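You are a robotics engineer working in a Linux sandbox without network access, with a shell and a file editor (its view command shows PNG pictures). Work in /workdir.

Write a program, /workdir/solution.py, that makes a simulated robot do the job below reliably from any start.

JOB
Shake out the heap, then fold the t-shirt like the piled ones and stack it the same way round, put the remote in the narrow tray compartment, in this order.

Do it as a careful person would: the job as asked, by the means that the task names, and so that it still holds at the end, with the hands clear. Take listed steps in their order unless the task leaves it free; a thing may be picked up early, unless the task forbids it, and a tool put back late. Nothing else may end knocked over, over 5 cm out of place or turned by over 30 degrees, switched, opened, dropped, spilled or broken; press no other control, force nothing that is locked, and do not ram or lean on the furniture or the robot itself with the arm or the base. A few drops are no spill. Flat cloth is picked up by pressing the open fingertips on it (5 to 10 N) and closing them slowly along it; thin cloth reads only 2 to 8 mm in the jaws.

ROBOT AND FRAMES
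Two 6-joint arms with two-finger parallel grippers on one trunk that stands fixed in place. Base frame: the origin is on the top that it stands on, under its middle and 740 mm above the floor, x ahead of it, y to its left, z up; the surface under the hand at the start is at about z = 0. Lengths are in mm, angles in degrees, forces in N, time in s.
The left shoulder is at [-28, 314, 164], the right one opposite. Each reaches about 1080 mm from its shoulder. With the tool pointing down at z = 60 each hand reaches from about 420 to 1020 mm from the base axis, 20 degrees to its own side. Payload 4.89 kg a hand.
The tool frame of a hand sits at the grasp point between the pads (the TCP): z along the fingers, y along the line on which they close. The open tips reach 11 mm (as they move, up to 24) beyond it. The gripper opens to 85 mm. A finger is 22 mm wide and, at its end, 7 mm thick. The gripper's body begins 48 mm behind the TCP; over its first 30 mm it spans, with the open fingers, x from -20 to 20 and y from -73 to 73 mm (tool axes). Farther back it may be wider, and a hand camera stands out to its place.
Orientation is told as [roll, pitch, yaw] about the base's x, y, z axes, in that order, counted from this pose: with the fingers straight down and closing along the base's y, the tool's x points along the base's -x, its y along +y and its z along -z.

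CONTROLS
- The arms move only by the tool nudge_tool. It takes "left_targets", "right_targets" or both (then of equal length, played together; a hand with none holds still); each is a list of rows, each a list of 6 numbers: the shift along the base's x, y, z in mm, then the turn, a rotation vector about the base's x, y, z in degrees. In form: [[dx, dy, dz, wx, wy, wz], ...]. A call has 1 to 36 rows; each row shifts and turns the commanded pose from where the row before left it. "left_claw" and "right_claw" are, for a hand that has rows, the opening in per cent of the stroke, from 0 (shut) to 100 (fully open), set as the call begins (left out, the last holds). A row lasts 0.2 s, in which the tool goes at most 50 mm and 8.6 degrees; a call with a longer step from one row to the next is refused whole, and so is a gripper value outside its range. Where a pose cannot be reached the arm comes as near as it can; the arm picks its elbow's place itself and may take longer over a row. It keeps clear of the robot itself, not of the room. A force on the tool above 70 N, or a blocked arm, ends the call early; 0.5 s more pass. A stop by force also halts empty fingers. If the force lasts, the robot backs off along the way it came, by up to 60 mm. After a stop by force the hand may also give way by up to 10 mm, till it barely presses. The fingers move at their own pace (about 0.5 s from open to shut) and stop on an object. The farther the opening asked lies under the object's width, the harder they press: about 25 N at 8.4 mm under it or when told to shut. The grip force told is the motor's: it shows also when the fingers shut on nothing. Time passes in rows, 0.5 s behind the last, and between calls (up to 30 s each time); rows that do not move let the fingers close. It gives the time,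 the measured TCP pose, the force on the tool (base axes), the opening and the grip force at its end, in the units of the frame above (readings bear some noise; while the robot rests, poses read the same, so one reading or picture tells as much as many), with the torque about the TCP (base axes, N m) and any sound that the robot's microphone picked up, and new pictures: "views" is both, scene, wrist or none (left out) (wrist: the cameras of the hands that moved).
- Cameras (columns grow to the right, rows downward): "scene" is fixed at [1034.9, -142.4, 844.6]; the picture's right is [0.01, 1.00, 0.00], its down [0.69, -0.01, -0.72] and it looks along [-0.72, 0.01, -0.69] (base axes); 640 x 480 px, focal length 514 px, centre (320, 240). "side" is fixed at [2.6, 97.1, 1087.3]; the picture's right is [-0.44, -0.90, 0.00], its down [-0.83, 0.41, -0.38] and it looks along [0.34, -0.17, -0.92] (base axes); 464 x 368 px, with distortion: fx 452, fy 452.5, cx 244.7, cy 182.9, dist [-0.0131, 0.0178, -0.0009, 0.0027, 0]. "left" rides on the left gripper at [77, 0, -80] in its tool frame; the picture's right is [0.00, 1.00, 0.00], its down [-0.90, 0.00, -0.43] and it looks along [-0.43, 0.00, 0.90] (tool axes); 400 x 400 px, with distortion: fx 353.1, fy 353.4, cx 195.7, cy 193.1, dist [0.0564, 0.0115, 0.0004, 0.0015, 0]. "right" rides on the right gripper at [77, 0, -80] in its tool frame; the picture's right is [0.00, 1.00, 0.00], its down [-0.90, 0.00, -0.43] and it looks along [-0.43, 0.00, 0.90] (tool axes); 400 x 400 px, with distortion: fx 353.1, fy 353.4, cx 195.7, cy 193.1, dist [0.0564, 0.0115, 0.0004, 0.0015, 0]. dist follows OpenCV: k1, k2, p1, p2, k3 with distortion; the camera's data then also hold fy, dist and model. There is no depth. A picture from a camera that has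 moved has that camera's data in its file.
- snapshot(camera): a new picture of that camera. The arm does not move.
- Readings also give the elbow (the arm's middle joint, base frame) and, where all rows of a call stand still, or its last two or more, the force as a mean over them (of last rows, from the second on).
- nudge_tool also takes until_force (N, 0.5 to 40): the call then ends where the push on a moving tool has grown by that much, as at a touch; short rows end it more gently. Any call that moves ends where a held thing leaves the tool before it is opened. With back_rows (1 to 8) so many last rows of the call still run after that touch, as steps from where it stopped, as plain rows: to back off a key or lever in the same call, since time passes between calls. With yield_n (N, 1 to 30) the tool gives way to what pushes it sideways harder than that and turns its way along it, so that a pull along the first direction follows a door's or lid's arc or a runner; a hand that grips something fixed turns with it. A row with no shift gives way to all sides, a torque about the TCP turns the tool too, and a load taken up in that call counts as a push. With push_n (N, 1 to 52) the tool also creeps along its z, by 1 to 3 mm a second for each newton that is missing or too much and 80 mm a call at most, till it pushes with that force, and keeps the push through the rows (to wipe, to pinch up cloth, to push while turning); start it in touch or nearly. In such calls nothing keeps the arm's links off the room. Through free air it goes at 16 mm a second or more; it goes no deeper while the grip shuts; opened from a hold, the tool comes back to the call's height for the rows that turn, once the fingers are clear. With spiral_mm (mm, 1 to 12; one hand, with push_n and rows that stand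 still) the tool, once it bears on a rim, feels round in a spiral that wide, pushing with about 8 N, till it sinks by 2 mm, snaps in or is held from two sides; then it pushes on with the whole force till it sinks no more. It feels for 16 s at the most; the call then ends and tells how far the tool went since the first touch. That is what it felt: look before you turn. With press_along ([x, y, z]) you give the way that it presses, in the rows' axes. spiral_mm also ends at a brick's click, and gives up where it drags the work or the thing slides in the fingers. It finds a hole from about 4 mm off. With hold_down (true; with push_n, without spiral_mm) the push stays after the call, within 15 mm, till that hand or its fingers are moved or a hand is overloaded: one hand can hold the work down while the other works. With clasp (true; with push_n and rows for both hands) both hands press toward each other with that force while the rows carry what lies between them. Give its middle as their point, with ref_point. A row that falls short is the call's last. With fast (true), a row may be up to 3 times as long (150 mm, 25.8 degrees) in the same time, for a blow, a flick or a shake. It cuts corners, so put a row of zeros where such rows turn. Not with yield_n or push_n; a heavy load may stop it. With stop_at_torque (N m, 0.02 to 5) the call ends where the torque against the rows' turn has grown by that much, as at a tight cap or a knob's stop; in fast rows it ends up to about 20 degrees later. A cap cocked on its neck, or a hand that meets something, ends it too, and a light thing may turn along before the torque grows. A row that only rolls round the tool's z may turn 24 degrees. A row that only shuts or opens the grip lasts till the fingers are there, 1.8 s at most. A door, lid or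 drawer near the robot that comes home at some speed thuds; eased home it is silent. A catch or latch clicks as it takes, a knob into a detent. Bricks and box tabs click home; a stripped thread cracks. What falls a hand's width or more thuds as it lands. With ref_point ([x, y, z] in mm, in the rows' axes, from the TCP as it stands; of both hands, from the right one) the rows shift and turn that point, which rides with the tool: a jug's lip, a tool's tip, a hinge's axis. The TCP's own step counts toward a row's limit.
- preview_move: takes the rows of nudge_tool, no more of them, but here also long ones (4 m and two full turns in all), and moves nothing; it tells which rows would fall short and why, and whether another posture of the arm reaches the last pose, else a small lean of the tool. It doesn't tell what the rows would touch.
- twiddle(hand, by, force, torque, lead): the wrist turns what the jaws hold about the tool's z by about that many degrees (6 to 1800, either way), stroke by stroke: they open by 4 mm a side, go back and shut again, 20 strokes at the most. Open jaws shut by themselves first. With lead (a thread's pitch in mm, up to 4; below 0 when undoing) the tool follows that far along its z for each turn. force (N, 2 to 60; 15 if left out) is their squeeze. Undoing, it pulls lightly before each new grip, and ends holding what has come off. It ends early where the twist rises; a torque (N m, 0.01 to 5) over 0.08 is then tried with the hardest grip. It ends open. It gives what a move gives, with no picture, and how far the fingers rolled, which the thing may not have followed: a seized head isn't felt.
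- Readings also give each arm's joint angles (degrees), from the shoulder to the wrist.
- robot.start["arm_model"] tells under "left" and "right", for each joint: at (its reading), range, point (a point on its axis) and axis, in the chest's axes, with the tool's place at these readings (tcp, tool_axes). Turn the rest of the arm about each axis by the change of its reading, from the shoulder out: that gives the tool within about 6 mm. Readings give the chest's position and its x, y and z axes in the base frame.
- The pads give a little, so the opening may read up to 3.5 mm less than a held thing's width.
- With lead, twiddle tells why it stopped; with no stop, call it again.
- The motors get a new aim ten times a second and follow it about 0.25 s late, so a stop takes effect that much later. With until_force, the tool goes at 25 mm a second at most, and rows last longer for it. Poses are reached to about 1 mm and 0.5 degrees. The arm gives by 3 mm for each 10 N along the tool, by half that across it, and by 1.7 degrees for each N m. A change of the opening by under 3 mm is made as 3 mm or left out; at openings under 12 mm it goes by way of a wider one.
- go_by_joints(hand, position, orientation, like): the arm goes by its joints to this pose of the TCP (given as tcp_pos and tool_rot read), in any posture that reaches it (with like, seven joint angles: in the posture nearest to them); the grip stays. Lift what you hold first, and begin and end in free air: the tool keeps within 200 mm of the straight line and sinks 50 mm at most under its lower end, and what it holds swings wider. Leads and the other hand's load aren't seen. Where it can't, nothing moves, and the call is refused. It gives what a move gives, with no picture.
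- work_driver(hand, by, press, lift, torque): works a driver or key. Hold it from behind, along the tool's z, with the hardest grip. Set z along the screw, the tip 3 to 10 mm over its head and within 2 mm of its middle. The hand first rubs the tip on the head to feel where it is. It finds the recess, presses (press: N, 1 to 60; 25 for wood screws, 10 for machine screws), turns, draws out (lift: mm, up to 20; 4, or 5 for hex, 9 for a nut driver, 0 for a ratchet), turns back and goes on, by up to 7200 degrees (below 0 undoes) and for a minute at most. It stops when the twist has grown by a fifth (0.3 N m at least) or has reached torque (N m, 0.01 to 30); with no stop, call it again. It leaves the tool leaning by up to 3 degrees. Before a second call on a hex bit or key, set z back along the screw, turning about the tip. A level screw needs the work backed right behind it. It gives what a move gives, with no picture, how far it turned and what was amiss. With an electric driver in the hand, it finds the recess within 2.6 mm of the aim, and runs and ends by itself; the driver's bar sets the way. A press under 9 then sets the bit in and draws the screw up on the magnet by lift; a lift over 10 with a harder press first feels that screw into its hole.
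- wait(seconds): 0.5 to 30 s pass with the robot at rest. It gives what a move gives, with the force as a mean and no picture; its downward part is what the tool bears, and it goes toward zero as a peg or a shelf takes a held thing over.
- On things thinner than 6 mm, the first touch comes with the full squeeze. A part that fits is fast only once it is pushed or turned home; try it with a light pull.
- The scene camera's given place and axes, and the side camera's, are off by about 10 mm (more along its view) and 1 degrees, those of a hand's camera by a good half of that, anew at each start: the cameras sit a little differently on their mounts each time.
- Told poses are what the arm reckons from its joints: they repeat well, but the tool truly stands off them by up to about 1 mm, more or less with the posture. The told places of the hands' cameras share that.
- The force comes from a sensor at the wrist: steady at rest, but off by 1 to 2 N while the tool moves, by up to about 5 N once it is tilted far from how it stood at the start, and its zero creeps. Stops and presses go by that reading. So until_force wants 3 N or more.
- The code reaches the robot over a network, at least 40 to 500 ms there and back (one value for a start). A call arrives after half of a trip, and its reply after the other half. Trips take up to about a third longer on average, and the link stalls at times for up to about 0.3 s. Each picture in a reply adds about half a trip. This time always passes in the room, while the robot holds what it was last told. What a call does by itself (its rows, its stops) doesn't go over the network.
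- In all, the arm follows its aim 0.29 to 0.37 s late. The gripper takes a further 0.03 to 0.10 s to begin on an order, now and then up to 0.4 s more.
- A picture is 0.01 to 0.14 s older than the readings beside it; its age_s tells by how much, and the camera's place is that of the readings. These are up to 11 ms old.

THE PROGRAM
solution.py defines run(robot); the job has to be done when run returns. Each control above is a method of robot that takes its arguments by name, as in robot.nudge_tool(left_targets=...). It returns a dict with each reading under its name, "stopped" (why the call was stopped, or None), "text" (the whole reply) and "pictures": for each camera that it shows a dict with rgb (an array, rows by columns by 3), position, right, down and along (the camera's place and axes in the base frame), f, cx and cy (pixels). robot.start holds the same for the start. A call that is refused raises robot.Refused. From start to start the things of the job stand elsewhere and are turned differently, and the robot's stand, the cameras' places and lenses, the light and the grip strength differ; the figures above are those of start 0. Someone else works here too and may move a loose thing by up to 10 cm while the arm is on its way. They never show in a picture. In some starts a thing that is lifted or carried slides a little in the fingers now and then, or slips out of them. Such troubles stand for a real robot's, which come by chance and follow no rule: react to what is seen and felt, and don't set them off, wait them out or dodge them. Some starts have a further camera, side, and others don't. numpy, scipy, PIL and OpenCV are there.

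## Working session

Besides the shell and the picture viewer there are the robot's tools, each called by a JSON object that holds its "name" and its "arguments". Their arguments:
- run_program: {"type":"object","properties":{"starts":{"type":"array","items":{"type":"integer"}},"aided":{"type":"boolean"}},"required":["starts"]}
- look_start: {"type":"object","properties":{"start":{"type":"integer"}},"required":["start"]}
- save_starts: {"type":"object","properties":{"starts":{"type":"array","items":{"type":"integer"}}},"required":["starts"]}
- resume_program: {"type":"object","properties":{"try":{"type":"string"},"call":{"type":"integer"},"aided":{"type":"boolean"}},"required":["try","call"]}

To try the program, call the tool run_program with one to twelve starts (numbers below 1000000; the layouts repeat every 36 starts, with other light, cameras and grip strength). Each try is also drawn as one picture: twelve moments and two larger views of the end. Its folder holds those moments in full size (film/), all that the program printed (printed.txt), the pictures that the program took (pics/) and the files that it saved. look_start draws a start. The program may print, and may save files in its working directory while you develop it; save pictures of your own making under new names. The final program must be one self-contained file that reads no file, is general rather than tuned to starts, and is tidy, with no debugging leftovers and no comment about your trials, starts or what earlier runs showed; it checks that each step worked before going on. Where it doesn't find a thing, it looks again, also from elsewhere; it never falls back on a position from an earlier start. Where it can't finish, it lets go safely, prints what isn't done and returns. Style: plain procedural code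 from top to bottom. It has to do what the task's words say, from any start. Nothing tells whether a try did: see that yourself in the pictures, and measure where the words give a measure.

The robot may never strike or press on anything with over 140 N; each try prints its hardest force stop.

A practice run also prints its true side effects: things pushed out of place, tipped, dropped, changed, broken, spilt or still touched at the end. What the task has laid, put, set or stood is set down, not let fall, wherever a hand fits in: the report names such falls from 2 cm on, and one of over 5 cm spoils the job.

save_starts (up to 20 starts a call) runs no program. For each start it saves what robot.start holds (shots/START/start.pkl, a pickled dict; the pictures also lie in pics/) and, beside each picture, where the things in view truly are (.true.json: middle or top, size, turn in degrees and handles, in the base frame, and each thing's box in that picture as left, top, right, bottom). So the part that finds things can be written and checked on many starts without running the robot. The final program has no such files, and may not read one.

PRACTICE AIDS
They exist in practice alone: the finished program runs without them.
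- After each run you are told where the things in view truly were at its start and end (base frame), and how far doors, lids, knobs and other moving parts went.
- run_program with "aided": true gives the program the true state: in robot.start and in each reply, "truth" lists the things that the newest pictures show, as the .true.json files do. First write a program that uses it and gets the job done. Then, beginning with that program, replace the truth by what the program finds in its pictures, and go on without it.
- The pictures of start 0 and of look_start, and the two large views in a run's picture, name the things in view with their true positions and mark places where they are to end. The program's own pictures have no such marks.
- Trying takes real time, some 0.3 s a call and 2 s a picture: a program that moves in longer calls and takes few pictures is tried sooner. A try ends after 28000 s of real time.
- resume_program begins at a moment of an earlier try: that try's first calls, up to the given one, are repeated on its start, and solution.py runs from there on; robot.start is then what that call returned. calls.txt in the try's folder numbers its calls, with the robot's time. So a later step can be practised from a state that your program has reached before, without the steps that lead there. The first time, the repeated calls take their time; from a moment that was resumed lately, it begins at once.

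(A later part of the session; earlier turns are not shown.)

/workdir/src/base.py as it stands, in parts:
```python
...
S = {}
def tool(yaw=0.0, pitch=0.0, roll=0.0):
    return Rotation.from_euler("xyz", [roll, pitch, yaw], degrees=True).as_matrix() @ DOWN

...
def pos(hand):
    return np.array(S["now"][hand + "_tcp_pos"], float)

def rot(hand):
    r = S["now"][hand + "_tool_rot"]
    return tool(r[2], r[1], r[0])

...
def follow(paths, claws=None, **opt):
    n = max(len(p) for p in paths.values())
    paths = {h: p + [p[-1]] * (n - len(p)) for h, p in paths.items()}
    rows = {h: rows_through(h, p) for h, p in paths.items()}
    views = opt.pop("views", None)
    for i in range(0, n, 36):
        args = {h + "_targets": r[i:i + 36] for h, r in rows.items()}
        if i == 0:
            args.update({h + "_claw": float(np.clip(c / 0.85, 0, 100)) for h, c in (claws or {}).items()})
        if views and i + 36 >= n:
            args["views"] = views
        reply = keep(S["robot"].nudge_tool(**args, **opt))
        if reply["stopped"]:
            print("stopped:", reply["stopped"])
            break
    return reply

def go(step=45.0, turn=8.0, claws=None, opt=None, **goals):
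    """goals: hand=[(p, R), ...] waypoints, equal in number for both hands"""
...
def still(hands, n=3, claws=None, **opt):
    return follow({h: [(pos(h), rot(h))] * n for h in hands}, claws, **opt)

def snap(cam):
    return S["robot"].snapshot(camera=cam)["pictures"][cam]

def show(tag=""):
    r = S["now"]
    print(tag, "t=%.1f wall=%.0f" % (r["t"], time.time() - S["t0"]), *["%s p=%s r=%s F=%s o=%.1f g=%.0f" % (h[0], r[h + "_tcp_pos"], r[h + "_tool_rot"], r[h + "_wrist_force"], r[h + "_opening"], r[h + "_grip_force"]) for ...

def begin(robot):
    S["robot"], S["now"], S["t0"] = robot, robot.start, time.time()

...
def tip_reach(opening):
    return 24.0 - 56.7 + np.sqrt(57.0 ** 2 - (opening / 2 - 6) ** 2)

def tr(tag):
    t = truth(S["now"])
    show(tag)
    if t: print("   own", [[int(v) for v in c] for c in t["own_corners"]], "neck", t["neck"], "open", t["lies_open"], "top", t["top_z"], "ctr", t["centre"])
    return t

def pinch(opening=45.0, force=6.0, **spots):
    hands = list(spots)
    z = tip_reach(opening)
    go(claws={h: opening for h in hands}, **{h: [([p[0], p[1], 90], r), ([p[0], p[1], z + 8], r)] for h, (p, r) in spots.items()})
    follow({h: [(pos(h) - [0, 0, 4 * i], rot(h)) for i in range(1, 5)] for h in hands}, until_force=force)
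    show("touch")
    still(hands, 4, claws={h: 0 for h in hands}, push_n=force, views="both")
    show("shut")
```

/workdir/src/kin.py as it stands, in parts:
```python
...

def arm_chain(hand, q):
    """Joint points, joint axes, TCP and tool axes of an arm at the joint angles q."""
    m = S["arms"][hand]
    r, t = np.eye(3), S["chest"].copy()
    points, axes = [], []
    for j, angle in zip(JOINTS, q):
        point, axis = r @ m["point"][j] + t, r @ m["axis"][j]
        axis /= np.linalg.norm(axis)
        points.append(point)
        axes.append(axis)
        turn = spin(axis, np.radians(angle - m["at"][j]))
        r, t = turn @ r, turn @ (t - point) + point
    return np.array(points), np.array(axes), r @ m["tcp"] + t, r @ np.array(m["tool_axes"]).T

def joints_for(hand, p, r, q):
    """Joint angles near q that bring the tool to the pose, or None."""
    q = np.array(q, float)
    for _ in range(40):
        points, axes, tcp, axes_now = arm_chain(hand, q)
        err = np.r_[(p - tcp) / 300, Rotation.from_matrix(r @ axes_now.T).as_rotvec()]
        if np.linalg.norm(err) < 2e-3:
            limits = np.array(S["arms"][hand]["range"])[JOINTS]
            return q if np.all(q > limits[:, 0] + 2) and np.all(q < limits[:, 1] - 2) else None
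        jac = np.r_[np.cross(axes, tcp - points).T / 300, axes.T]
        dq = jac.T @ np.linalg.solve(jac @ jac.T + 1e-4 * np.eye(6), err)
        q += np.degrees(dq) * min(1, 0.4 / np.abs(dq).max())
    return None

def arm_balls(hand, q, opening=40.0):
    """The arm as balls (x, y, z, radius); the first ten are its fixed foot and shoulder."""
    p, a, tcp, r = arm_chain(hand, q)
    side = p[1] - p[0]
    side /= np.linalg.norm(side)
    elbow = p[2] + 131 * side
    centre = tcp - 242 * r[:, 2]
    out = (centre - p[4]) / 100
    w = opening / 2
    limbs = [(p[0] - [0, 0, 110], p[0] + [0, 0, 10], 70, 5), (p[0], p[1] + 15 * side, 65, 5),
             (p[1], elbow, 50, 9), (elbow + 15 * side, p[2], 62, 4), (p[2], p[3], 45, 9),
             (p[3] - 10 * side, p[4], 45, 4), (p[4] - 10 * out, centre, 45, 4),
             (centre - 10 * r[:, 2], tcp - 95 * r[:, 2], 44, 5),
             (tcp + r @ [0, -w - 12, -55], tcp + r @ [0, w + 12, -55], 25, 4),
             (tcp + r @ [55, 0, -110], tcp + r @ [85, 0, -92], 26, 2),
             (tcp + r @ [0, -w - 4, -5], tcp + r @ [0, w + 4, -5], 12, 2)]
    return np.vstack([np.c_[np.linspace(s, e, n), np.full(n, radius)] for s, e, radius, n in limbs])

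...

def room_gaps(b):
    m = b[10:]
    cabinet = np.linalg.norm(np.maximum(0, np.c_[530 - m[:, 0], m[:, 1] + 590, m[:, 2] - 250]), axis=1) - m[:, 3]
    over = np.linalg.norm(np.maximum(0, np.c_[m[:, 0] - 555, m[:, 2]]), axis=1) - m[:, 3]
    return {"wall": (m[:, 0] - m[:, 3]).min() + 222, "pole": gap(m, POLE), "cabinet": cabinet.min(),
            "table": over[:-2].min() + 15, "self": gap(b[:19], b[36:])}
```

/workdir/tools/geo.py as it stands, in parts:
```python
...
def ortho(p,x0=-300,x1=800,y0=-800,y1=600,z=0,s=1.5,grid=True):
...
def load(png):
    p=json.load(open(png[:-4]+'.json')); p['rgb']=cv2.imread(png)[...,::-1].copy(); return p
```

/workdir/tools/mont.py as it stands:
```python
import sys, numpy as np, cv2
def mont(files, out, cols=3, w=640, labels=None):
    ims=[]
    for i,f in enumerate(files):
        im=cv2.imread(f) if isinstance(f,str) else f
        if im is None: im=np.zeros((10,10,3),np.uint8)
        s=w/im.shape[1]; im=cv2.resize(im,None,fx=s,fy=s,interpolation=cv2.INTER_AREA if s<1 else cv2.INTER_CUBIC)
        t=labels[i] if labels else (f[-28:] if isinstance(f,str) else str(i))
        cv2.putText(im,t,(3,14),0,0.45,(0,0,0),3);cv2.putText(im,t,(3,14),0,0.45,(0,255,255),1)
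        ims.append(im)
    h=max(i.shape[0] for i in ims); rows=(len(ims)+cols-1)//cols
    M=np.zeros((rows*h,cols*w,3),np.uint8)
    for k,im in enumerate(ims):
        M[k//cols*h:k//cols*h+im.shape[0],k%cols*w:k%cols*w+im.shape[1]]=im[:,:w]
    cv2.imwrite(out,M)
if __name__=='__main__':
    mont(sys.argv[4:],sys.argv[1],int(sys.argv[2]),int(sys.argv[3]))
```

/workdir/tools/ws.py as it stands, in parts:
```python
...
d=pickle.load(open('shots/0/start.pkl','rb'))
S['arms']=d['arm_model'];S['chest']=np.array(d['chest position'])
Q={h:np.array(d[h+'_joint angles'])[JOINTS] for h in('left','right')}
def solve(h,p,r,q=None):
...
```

View /workdir/viz/a.png

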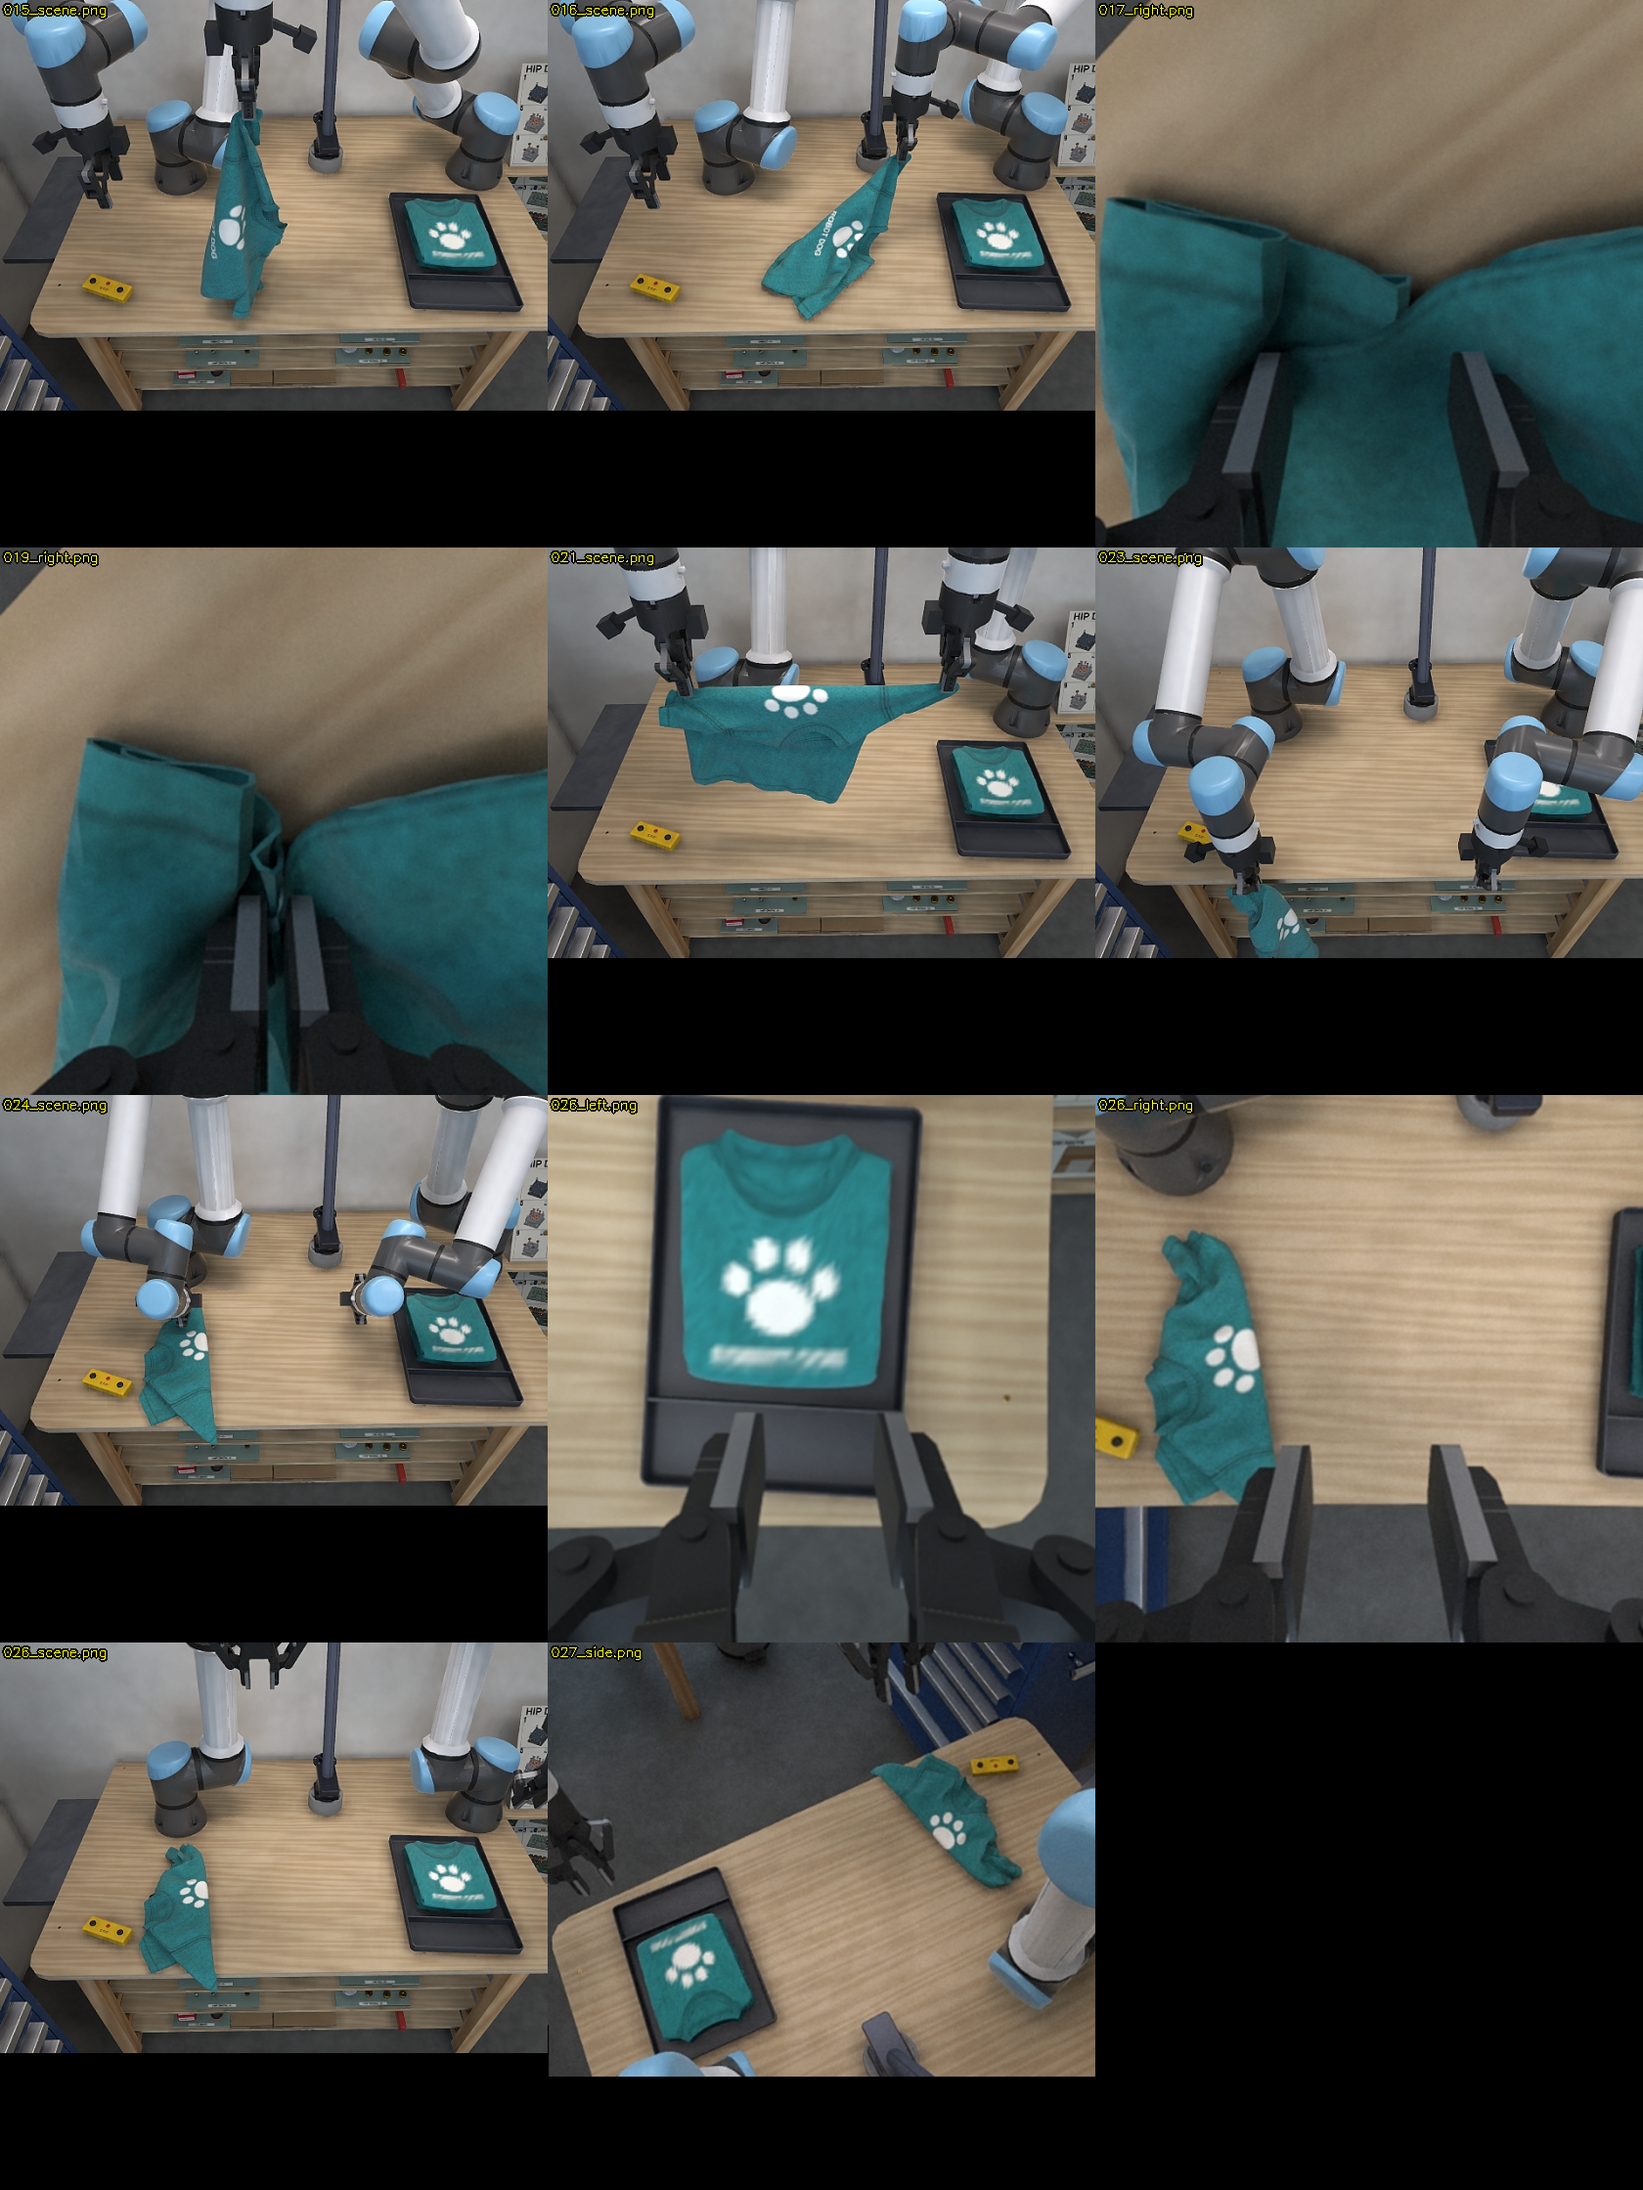

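```bash
cd /workdir; cat runs/005_start0/calls.txt | tr '\n' ';'; cat >> src/base.py <<'E'

def lean(yaw, toward, angle):
    """Tool with its wrist leaning by angle toward the compass direction 'toward'."""
    a = np.radians(toward)
    return Rotation.from_rotvec(np.radians(angle) * np.array([-np.sin(a), np.cos(a), 0])).as_matrix() @ tool(yaw)

def pinch2(opening=36.0, force=5.0, **spots):
    hands = list(spots)
    z = tip_reach(opening)
    go(claws={h: opening for h in hands}, **{h: [([p[0], p[1], 100], r), ([p[0], p[1], z + 9], r)] for h, (p, r) in spots.items()})
    for h in hands:
        follow({h: [(pos(h) - [0, 0, 4 * i], rot(h)) for i in range(1, 5)]}, until_force=force + 1, views="wrist")
    show("touch")
    still(hands, 1, claws={h: 0 for h in hands}, views="wrist")
    show("shut")
E
cat > src/e4.py <<'E'

def run(robot):
    begin(robot)
    t = tr("begin")
    go(claws={"left": 0}, left=[([500, 20, 290], None), ([300, 20, 60], lean(-90, 0, 30))], right=[([500, -385, 290], None), ([300, -385, 60], lean(90, 0, 30))]); tr("laid")
    go(claws={"left": 30, "right": 30}, left=[(None, None), (None, None), ([350, 20, 150], None), ([420, 200, 300], tool(-90))], right=[(None, None), (None, None), ([350, -385, 150], None), ([420, -200, 450], tool(0, 20))], opt=dict(views="both")); t = tr("look")
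    own = np.array(t["own_corners"])[:, :2]
    a, b = own[0], own[1]
    if a[1] < b[1]: a, b = b, a
    e = (a - b) / np.linalg.norm(a - b); n = np.array([-e[1], e[0]])
    yaw = np.degrees(np.arctan2(e[1], e[0]))
    pinch2(left=(a - 16 * e + 13 * n, tool(yaw - 180)), right=(b + 16 * e + 13 * n, tool(yaw)))
    d = np.linalg.norm(pos("left") - pos("right")); print("d", d)
    go(left=([420, -130 + d / 2, 420], tool(-90)), right=([420, -130 - d / 2, 420], tool(90)), opt=dict(views="scene")); tr("up")
    follow({h: [(pos(h) + [0, s * 4 * i, 0], rot(h)) for i in range(1, 9)] for h, s in (("left", 1), ("right", -1))}, until_force=3, views="scene"); tr("taut")
    d = np.linalg.norm(pos("left") - pos("right")) - 4; print("d", d)
    def at(c, ang, z, lt=(0, 0), rt=(0, 0)):
        e = np.array([np.cos(np.radians(ang)), np.sin(np.radians(ang))])
        return ([*(c + e * d / 2), z], lean(ang - 180, *lt)), ([*(c - e * d / 2), z], lean(ang, *rt))
    W = [at(np.array([430, -230]), 45, 420, (100, 25), (30, 20)), at(np.array([390, -330]), 15, 390, (100, 45), (40, 45)), at(np.array([350, -130]), 5, 150, (90, 40), (70, 40)), at(np.array([330, 30]), 0, 28, (90, 35), (90, 35))]
    go(left=[w[0] for w in W[:2]], right=[w[1] for w in W[:2]], opt=dict(views="scene")); tr("start")
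    go(left=[w[0] for w in W[2:]], right=[w[1] for w in W[2:]], opt=dict(views="scene")); tr("down")
    still(["left", "right"], 1, claws={"left": 25, "right": 25})
    go(left=[(pos("left") + [0, 40, 60], None), ([450, 250, 350], tool(-90))], right=[(pos("right") + [0, 30, 80], None), ([380, -160, 500], tool(0, 25))])
    still(["right"], 1, claws={"right": 85}, views="both"); tr("end")
    snap("side")
E
cat > tools/dry.py <<'E'
"""Kinematic dry run of solution.py: reports unreachable rows and small gaps."""
import sys,pickle,json,os
G={}; exec(open('/workdir/src/base.py').read()+open('/workdir/src/kin.py').read(),G)
import numpy as np
from scipy.spatial.transform import Rotation
class Robot:
    class Refused(Exception): pass
    def __init__(s,start=0,poses=None,truth=None,lim=15):
        d=pickle.load(open(f'/workdir/shots/{start}/start.pkl','rb')); s.d=d; s.lim=lim
        G['S']['arms']=d['arm_model'];G['S']['chest']=np.array(d['chest position'])
        s.q={h:np.array(d[h+'_joint angles'])[G['JOINTS']] for h in('left','right')}
        s.o={'left':85,'right':85}; s.t=0; s.n=0; s.truth=truth
        for h,(p,r) in (poses or {}).items():
            _,_,p0,r0=G['arm_chain'](h,s.q[h]); w=Rotation.from_matrix(r@r0.T).as_rotvec()
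            for i in range(1,11): s.q[h]=G['joints_for'](h,p0+(np.array(p)-p0)*i/10,Rotation.from_rotvec(w*i/10).as_matrix()@r0,s.q[h])
        s.start=s.reply()
    def reply(s):
        r=dict(s.d); r['t']=s.t
        for h,q in s.q.items():
            _,_,p,R=G['arm_chain'](h,q)
            r[h+'_tcp_pos']=list(p.round(1)); r[h+'_tool_rot']=list(Rotation.from_matrix(R@G['DOWN']).as_euler('xyz',degrees=True).round(1))
            r[h+'_opening']=max(s.o[h],4.0); r[h+'_joint angles']=list(np.insert(q,2,0)); r[h+'_grip_force']=25.0*(s.o[h]==0)
        if s.truth: r['truth']=s.truth
        return r
    def snapshot(s,camera): return s.reply()
    def wait(s,seconds): s.t+=seconds; return s.reply()
    def nudge_tool(s,**a):
        s.n+=1
        rows={h:a[h+'_targets'] for h in s.q if a.get(h+'_targets')}
        cur={h:G['arm_chain'](h,s.q[h])[2:] for h in rows}; worst={}; stopped=None
        for h in rows:
            if a.get(h+'_claw') is not None: s.o[h]=a[h+'_claw']*0.85
        n=len(list(rows.values())[0]); assert 1<=n<=36; k=3 if a.get('fast') else 1
        for i in range(n):
            for h in rows:
                row=np.array(rows[h][i]); assert np.linalg.norm(row[:3])<=50*k and np.linalg.norm(row[3:])<=8.6*k,(s.n,row)
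                cur[h]=(cur[h][0]+row[:3],Rotation.from_rotvec(row[3:],degrees=True).as_matrix()@cur[h][1])
                q=G['joints_for'](h,*cur[h],s.q[h])
                if q is None: worst.setdefault(h+' unreachable',(-99,cur[h][0].round()))
                else: s.q[h]=q
            b={h:G['arm_balls'](h,s.q[h],s.o[h]) for h in s.q}
            g={h+' '+k2:(v,h) for h in rows for k2,v in G['room_gaps'](b[h]).items()}; g['arms']=(G['gap'](b['left'],b['right']),list(rows)[0])
            for k2,(v,h) in g.items():
                if v<s.lim and v<worst.get(k2,(99,))[0]: worst[k2]=(round(float(v)),cur[h][0].round())
            if a.get('until_force') and i>=1: stopped='the force on the tool changed by as much as was asked'; break
        s.t+=0.2*n+0.8
        if worst: print('  !! call',s.n,worst)
        r=s.reply(); r['stopped']=stopped; return r
E
cat src/base.py src/e4.py > solution.py; python3 - <<'E' | grep -v "^   own" | cut -c1-200
import sys; sys.path.insert(0,'tools'); sys.path.insert(0,'.')
import dry, solution as s
T=[dict(name='teal',own_corners=[[520,-110,2],[470,-390,2],[0,0,0],[0,0,0]],neck=0,lies_open=0,top_z=0,centre=0)]
s.show=lambda t='':print(t)
s.run(dry.Robot(0,{'left':([450,49,430],s.tool(-90)),'right':([449,-370,427],s.tool(90))},T))
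E
```

```text
1 3.8 s nudge_tool;2 6.1 s nudge_tool;3 8.6 s nudge_tool;4 11.8 s nudge_tool;5 14.6 s nudge_tool;6 15.9 s nudge_tool;7 22.2 s nudge_tool;8 26.2 s nudge_tool;9 29.5 s nudge_tool;10 30.5 s nudge_tool;11 33.1 s nudge_tool;12 35.7 s nudge_tool;13 37.0 s nudge_tool;14 39.3 s nudge_tool;15 42.1 s nudge_tool;16 43.6 s nudge_tool;17 46.8 s nudge_tool;18 49.4 s nudge_tool;19 50.8 s nudge_tool;20 54.5 s nudge_tool;21 54.7 s snapshot;begin
laid
look
stopped: the force on the tool changed by as much as was asked
stopped: the force on the tool changed by as much as was asked
touch
shut
d 252.53379971797833
up
stopped: the force on the tool changed by as much as was asked
taut
d 264.5
start
down
end
```

{"name": "resume_program", "arguments": {"try": "005_start0", "call": 15, "aided": true}}

```text
start 0: the program ran to its end; ended at 79 s after 14 calls; force stops 0; side effects: none; picture: runs/006_start0/film.png
truly, at the start (base frame, mm): teal t-shirt middle [351.0, -204.0, 32.0], its own corners (two of the hem, then the upper outer ends) [[436.0, -189.0, 2.0], [359.0, -208.0, 1.0], [303.0, -106.0, 1.0], [408.0, -278.0, 1.0]], the middle of its top edge [261.0, -177.0, 2.0], 20% lying open; remote middle [447.0, -530.0, 13.0], turned 69.0 degrees; narrow tray compartment top [474.0, 258.0, 4.0], turned 87.0 degrees; folded t-shirt middle [305.0, 270.0, 35.0], turned 88.0 degrees; show tray middle [339.0, 265.0, 12.0], turned 87.0 degrees; folded t-shirt middle [298.0, 271.0, 14.0], turned 86.0 degrees
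truly, at the end (base frame, mm): teal t-shirt middle [366.0, -158.0, 5.0], its own corners (two of the hem, then the upper outer ends) [[492.0, 9.0, 7.0], [192.0, 33.0, 21.0], [163.0, -286.0, 7.0], [575.0, -243.0, -52.0]], the middle of its top edge [394.0, -332.0, 2.0], 83% lying open; remote middle [447.0, -530.0, 13.0], turned 69.0 degrees; narrow tray compartment top [474.0, 258.0, 4.0], turned 87.0 degrees; folded t-shirt middle [305.0, 270.0, 35.0], turned 88.0 degrees; show tray middle [339.0, 265.0, 12.0], turned 87.0 degrees; folded t-shirt middle [298.0, 271.0, 14.0], turned 86.0 degrees
 force on the tool changed by as much as was asked; the commanded pose now lies on the row's line, as far along as the tool got
stopped: stopped in row 4 (right hand): the force on the tool changed by as much as was asked; the commanded pose now lies on the row's line, as far along as the tool got
touch | t=55.7 wall=56 | l p=[479.2, -159.8, 26.0] r=[-0.1, -0.1, -97.6] F=[-0.6, -0.1, 0.7] o=36.5 g=0 | r p=[443.3, -429.0, 24.9] r=[0.4, 0.1, 82.6] F=[-0.7, -0.3, 2.0] o=35.9 g=0
shut | t=61.5 wall=95 | l p=[479.4, -160.3, 27.4] r=[0.1, -0.1, -97.7] F=[-0.6, -0.4, 2.6] o=6.5 g=7 | r p=[443.3, -429.5, 26.1] r=[0.2, 0.1, 82.5] F=[-0.8, 0.2, 5.6] o=4.0 g=5
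d 271.6128494751307
up | t=64.3 wall=117 | l p=[419.9, 6.2, 418.6] r=[-0.1, 0.0, -90.0] F=[0.1, 0.0, -1.3] o=4.8 g=25 | r p=[419.2, -264.8, 417.9] r=[-0.1, 0.0, 90.1] F=[-0.1, -0.1, -0.3] o=3.6 g=5
   own [[420, 21, 391], [420, -276, 403], [453, -286, 77], [445, 60, 94]] neck [407.0, -81.0, 20.0] open 0.14 top 414.0 ctr [417.0, -106.0, 209.0]
stopped: stopped in row 6 (right hand): the force on the tool changed by as much as was asked; the commanded pose now lies on the row's line, as far along as the tool got
taut | t=66.1 wall=128 | l p=[420.3, 20.5, 418.8] r=[-0.1, -0.1, -90.0] F=[0.0, -2.3, -0.4] o=4.8 g=25 | r p=[420.0, -280.5, 418.8] r=[0.0, -0.2, 90.1] F=[-0.2, 1.8, -0.5] o=3.6 g=5
   own [[421, 35, 392], [421, -292, 404], [422, -298, 85], [443, 38, 89]] neck [403.0, -83.0, 25.0] open 0.12 top 414.0 ctr [417.0, -104.0, 214.0]
d 297.000149501624
start | t=69.5 wall=149 | l p=[531.7, -291.9, 389.6] r=[44.5, -3.7, -166.3] F=[-3.8, 0.5, -3.7] o=4.8 g=25 | r p=[247.1, -368.6, 389.7] r=[-23.3, 40.2, 6.5] F=[3.5, 0.4, -0.4] o=3.6 g=5
   own [[550, -309, 369], [230, -377, 388], [222, -392, 69], [536, -354, 66]] neck [420.0, -335.0, 6.0] open 0.13 top 392.0 ctr [407.0, -345.0, 195.0]
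down | t=72.9 wall=172 | l p=[479.7, 30.6, 29.0] r=[35.4, 0.0, -179.7] F=[-1.2, -0.1, -1.9] o=4.8 g=24 | r p=[181.4, 29.2, 27.6] r=[-35.1, 0.1, 0.1] F=[1.9, 0.3, 2.2] o=3.6 g=5
   own [[495, 12, 7], [168, 20, 16], [164, -290, 7], [561, -242, -53]] neck [394.0, -331.0, 2.0] open 0.82 top 28.0 ctr [363.0, -159.0, 5.0]
end | t=78.9 wall=190 | l p=[449.8, 249.1, 349.1] r=[-0.1, 0.4, -90.3] F=[-0.1, 0.2, -0.7] o=24.9 g=0 | r p=[379.9, -159.9, 499.2] r=[0.1, 25.0, -0.1] F=[-1.1, -0.7, -1.7] o=85.1 g=0
   own [[492, 9, 7], [192, 33, 21], [163, -286, 7], [575, -243, -52]] neck [394.0, -332.0, 2.0] open 0.83 top 27.0 ctr [366.0, -158.0, 5.0]
```

```bash
cd /workdir; cat runs/006*/printed.txt | cut -c1-230 | head -24; cd runs/006_start0/pics; ls *.png | tr '\n' ' '; python3 ../../../tools/mont.py ../../../viz/a.png 5 400 $(ls *.png | grep -v 000_ | tail -15)
```

```text
begin | t=42.1 wall=0 | l p=[450.3, 49.2, 430.0] r=[0.1, -0.1, -90.1] F=[-0.1, -1.8, -0.8] o=4.4 g=3 | r p=[449.3, -369.5, 427.5] r=[-0.1, -0.4, 90.0] F=[0.4, 1.5, -0.9] o=4.0 g=25
   own [[454, -124, 133], [446, -405, 197], [450, -384, 406], [452, 63, 413]] neck [462.0, -170.0, 294.0] open 0.15 top 421.0 ctr [450.0, -214.0, 331.0]
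laid | t=45.1 wall=19 | l p=[299.9, 20.5, 59.5] r=[-30.0, 0.3, -89.9] F=[0.5, -1.7, -0.7] o=4.4 g=3 | r p=[299.6, -385.9, 60.0] r=[30.2, 0.4, 90.0] F=[-0.1, -0.1, -1.6] o=4.0 g=25
   own [[494, -146, 2], [454, -446, 8], [289, -401, 41], [292, 34, 44]] neck [387.0, -198.0, 7.0] open 0.53 top 53.0 ctr [343.0, -237.0, 15.0]
look | t=49.4 wall=31 | l p=[419.7, 200.1, 300.1] r=[-0.2, 0.0, -89.9] F=[-0.2, -0.2, -0.2] o=30.4 g=0 | r p=[419.8, -199.9, 450.4] r=[-0.2, 19.9, 0.0] F=[-0.8, -0.9, -1.1] o=30.0 g=0
   own [[494, -146, 2], [454, -446, 8], [268, -405, 12], [271, 25, 11]] neck [387.0, -200.0, 6.0] open 0.58 top 34.0 ctr [336.0, -239.0, 8.0]
stopped: stopped in row 4 (left hand): the force on the tool changed by as much as was asked; the commanded pose now lies on the row's line, as far along as the tool got
stopped: stopped in row 4 (right hand): the force on the tool changed by as much as was asked; the commanded pose now lies on the row's line, as far along as the tool got
touch | t=55.7 wall=56 | l p=[479.2, -159.8, 26.0] r=[-0.1, -0.1, -97.6] F=[-0.6, -0.1, 0.7] o=36.5 g=0 | r p=[443.3, -429.0, 24.9] r=[0.4, 0.1, 82.6] F=[-0.7, -0.3, 2.0] o=35.9 g=0
shut | t=61.5 wall=95 | l p=[479.4, -160.3, 27.4] r=[0.1, -0.1, -97.7] F=[-0.6, -0.4, 2.6] o=6.5 g=7 | r p=[443.3, -429.5, 26.1] r=[0.2, 0.1, 82.5] F=[-0.8, 0.2, 5.6] o=4.0 g=5
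d 271.6128494751307
up | t=64.3 wall=117 | l p=[419.9, 6.2, 418.6] r=[-0.1, 0.0, -90.0] F=[0.1, 0.0, -1.3] o=4.8 g=25 | r p=[419.2, -264.8, 417.9] r=[-0.1, 0.0, 90.1] F=[-0.1, -0.1, -0.3] o=3.6 g=5
   own [[420, 21, 391], [420, -276, 403], [453, -286, 77], [445, 60, 94]] neck [407.0, -81.0, 20.0] open 0.14 top 414.0 ctr [417.0, -106.0, 209.0]
stopped: stopped in row 6 (right hand): the force on the tool changed by as much as was asked; the commanded pose now lies on the row's line, as far along as the tool got
taut | t=66.1 wall=128 | l p=[420.3, 20.5, 418.8] r=[-0.1, -0.1, -90.0] F=[0.0, -2.3, -0.4] o=4.8 g=25 | r p=[420.0, -280.5, 418.8] r=[0.0, -0.2, 90.1] F=[-0.2, 1.8, -0.5] o=3.6 g=5
   own [[421, 35, 392], [421, -292, 404], [422, -298, 85], [443, 38, 89]] neck [403.0, -83.0, 25.0] open 0.12 top 414.0 ctr [417.0, -104.0, 214.0]
d 297.000149501624
start | t=69.5 wall=149 | l p=[531.7, -291.9, 389.6] r=[44.5, -3.7, -166.3] F=[-3.8, 0.5, -3.7] o=4.8 g=25 | r p=[247.1, -368.6, 389.7] r=[-23.3, 40.2, 6.5] F=[3.5, 0.4, -0.4] o=3.6 g=5
   own [[550, -309, 369], [230, -377, 388], [222, -392, 69], [536, -354, 66]] neck [420.0, -335.0, 6.0] open 0.13 top 392.0 ctr [407.0, -345.0, 195.0]
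down | t=72.9 wall=172 | l p=[479.7, 30.6, 29.0] r=[35.4, 0.0, -179.7] F=[-1.2, -0.1, -1.9] o=4.8 g=24 | r p=[181.4, 29.2, 27.6] r=[-35.1, 0.1, 0.1] F=[1.9, 0.3, 2.2] o=3.6 g=5
   own [[495, 12, 7], [168, 20, 16], [164, -290, 7], [561, -242, -53]] neck [394.0, -331.0, 2.0] open 0.82 top 28.0 ctr [363.0, -159.0, 5.0]
end | t=78.9 wall=190 | l p=[449.8, 249.1, 349.1] r=[-0.1, 0.4, -90.3] F=[-0.1, 0.2, -0.7] o=24.9 g=0 | r p=[379.9, -159.9, 499.2] r=[0.1, 25.0, -0.1] F=[-1.1, -0.7, -1.7] o=85.1 g=0
   own [[492, 9, 7], [192, 33, 21], [163, -286, 7], [575, -243, -52]] neck [394.0, -332.0, 2.0] open 0.83 top 27.0 ctr [366.0, -158.0, 5.0]
023_scene.png 025_left.png 025_right.png 025_scene.png 027_left.png 028_right.png 030_left.png 030_right.png 032_scene.png 033_scene.png 034_scene.png 035_scene.png 038_right.png 038_scene.png 039_side.png 
```

View /workdir/viz/a.png

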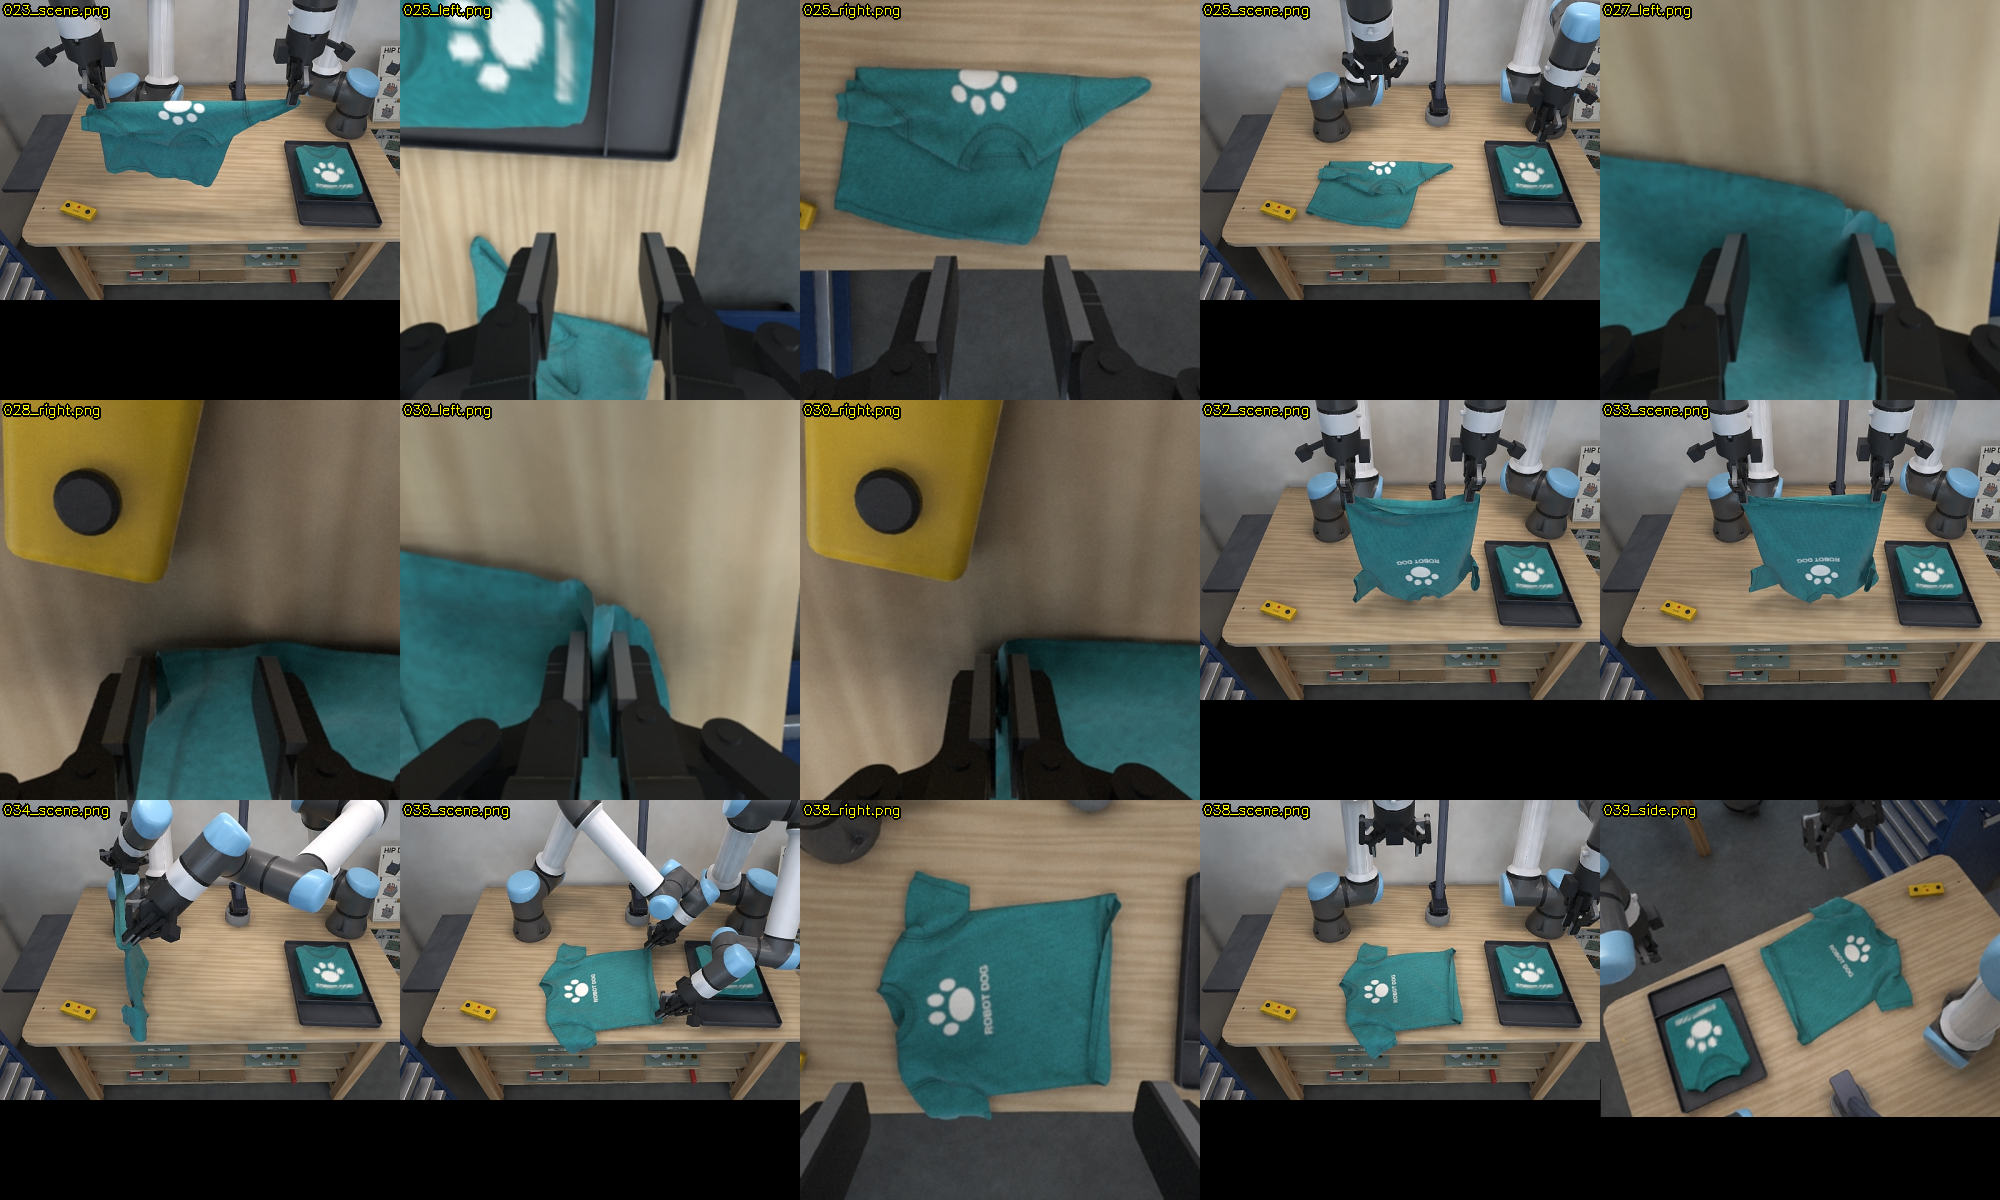

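```bash
cd /workdir; cat runs/006_start0/calls.txt | tail -14 | tr '\n' ';'; python3 - <<'E'
import sys; sys.path.insert(0,'tools')
from geo import *; from mont import mont
a=ortho(load('runs/006_start0/pics/038_right.png'),100,600,-400,100,z=3,s=0.55)
b=ortho(load('runs/006_start0/pics/025_right.png'),200,700,-480,70,z=3,s=0.6)
c=ortho(load('runs/003_start0/pics/001_left.png'),100,600,50,500,z=46,s=0.55)
for q in [[492, 9], [192, 33], [163, -286], [575, -243],[394,-332]]:
    cv2.circle(a,(int((q[1]+400)/.55),int((q[0]-100)/.55)),4,(0,0,255),-1)
cv2.imwrite('viz/a.png',np.hstack([a[:900],c[:900]]))
E
```

```text
16 45.1 s nudge_tool;17 49.4 s nudge_tool;18 52.8 s nudge_tool;19 54.3 s nudge_tool;20 55.7 s nudge_tool;21 61.5 s nudge_tool;22 64.3 s nudge_tool;23 66.1 s nudge_tool;24 69.5 s nudge_tool;25 72.9 s nudge_tool;26 74.0 s nudge_tool;27 77.6 s nudge_tool;28 78.9 s nudge_tool;29 79.0 s snapshot;
```

View /workdir/viz/a.png

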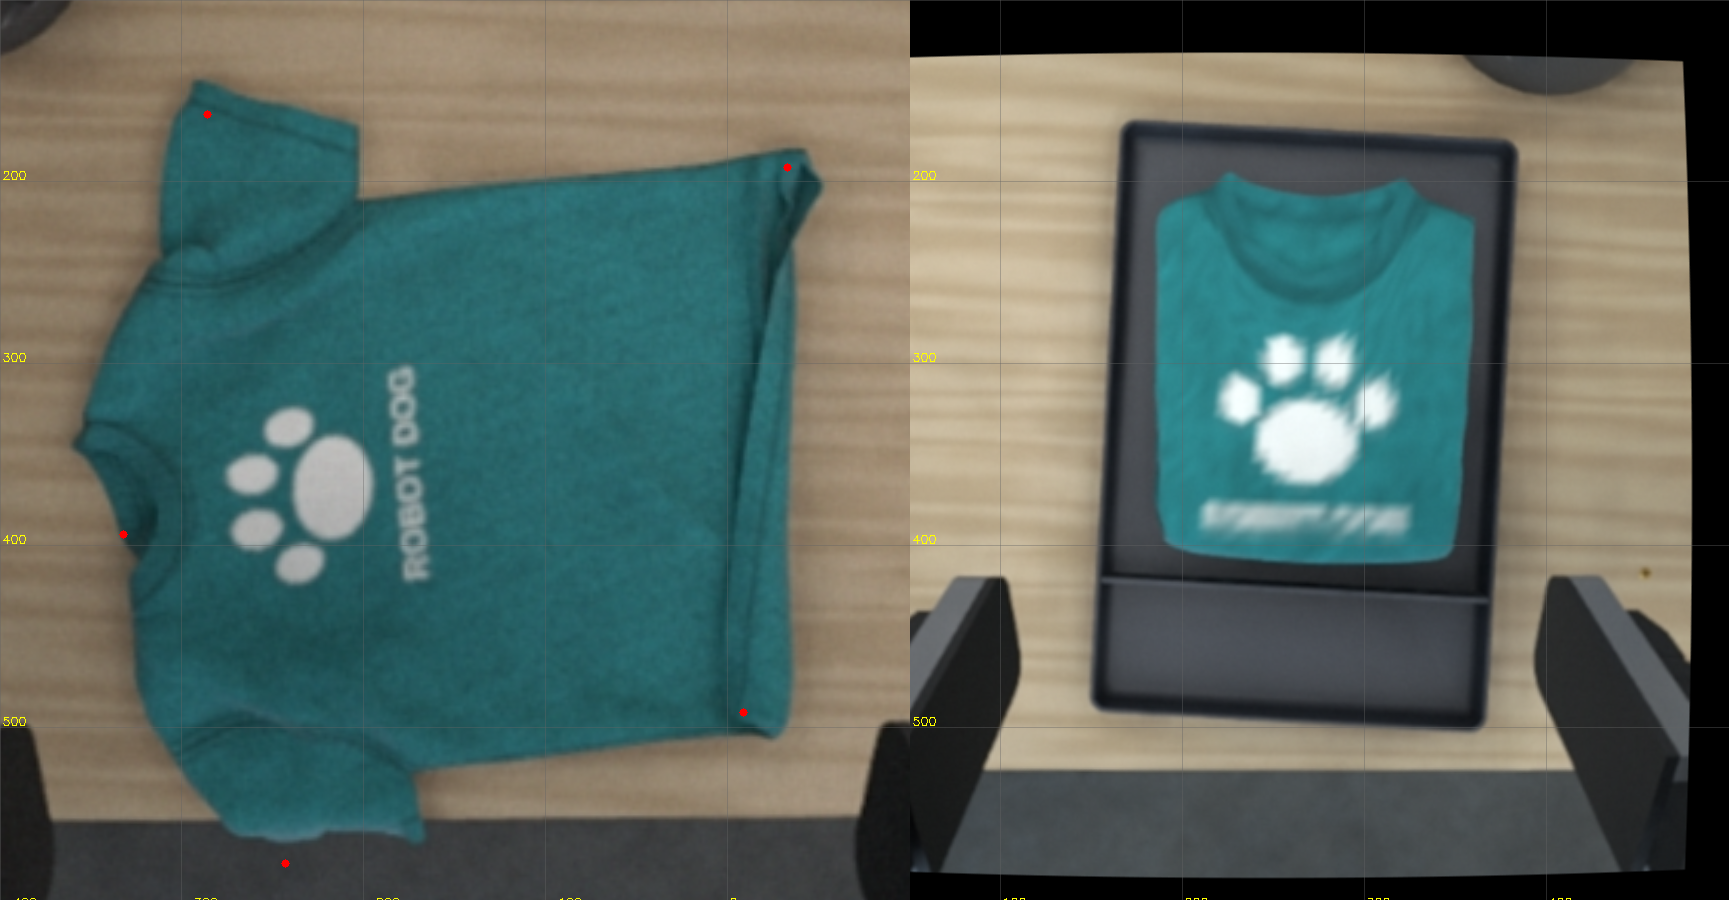

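```bash
cd /workdir; cat >> src/base.py <<'E'

def photo(tag):
    l = pos("left"); r = pos("right")
    go(left=[(l + [0, 0, 70], None), ([450, 230, 330], tool(-90))], right=[(r + [10, 0, 70], None), ([390, -160, 430], tool(0, 25))])
    still(["right"], 1, claws={"right": 85}, views="both"); tr(tag)
E
cat > src/e5.py <<'E'

def run(robot):
    begin(robot)
    t = tr("begin")
    u = np.array([-0.095, 0.995, 0]); v = np.array([0.995, 0.095, 0]); o = np.array([369.0, -216, 0]); Z = np.array([0, 0, 1.0])
    for s in (1, -1):
        A = o + s * 86 * v + (-100 if s > 0 else -106) * u; B = o + s * 86 * v + 238 * u
        base = 0 if s > 0 else 25
        pinch2(opening=34, left=(B, tool(-84.5)), right=(A, lean(95.5, 95, base)))
        print(S["now"]["text"])
        W = [(-30, 70, 0), (-120, 175, 0), (-120, 175, 0), (-70, 95, 20), (-20, 40, 40), (4, 22, 45)]
        def R(h, a):
            r = tool(-84.5) if h == "left" else lean(95.5, 95, base)
            return Rotation.from_rotvec(np.radians(a * (s > 0)) * u).as_matrix() @ r
        P = lambda X, h: [(X + s * d * v + max(z, 22 if s > 0 else 30) * Z, R(h, a)) for d, z, a in W]
        go(step=35, left=P(B, "left")[:3], right=P(A, "right")[:3], opt=dict(views="scene")); tr("lifted")
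        go(step=30, left=P(B, "left")[3:], right=P(A, "right")[3:], opt=dict(views="scene")); tr("laid")
        still(["left", "right"], 1, claws={"left": 20, "right": 20})
        go(left=(pos("left") + s * 25 * v + 25 * Z, None), right=(pos("right") + (25 * v if s > 0 else 15 * u) + 25 * Z, None))
        photo("side")
E
cat src/base.py src/e5.py > solution.py; python3 - <<'E' | grep '!!'
import sys; sys.path.insert(0,'tools'); sys.path.insert(0,'.')
import dry, solution as s
T=[dict(name='teal',own_corners=[[520,-110,2],[470,-390,2],[0,0,0],[0,0,0]],neck=0,lies_open=0,top_z=0,centre=0)]
s.show=lambda t='':print(t)
s.run(dry.Robot(0,{'left':([450,249,349],s.tool(-90)),'right':([380,-160,499],s.tool(0,25))},T))
E
```

```text
(no output)
```

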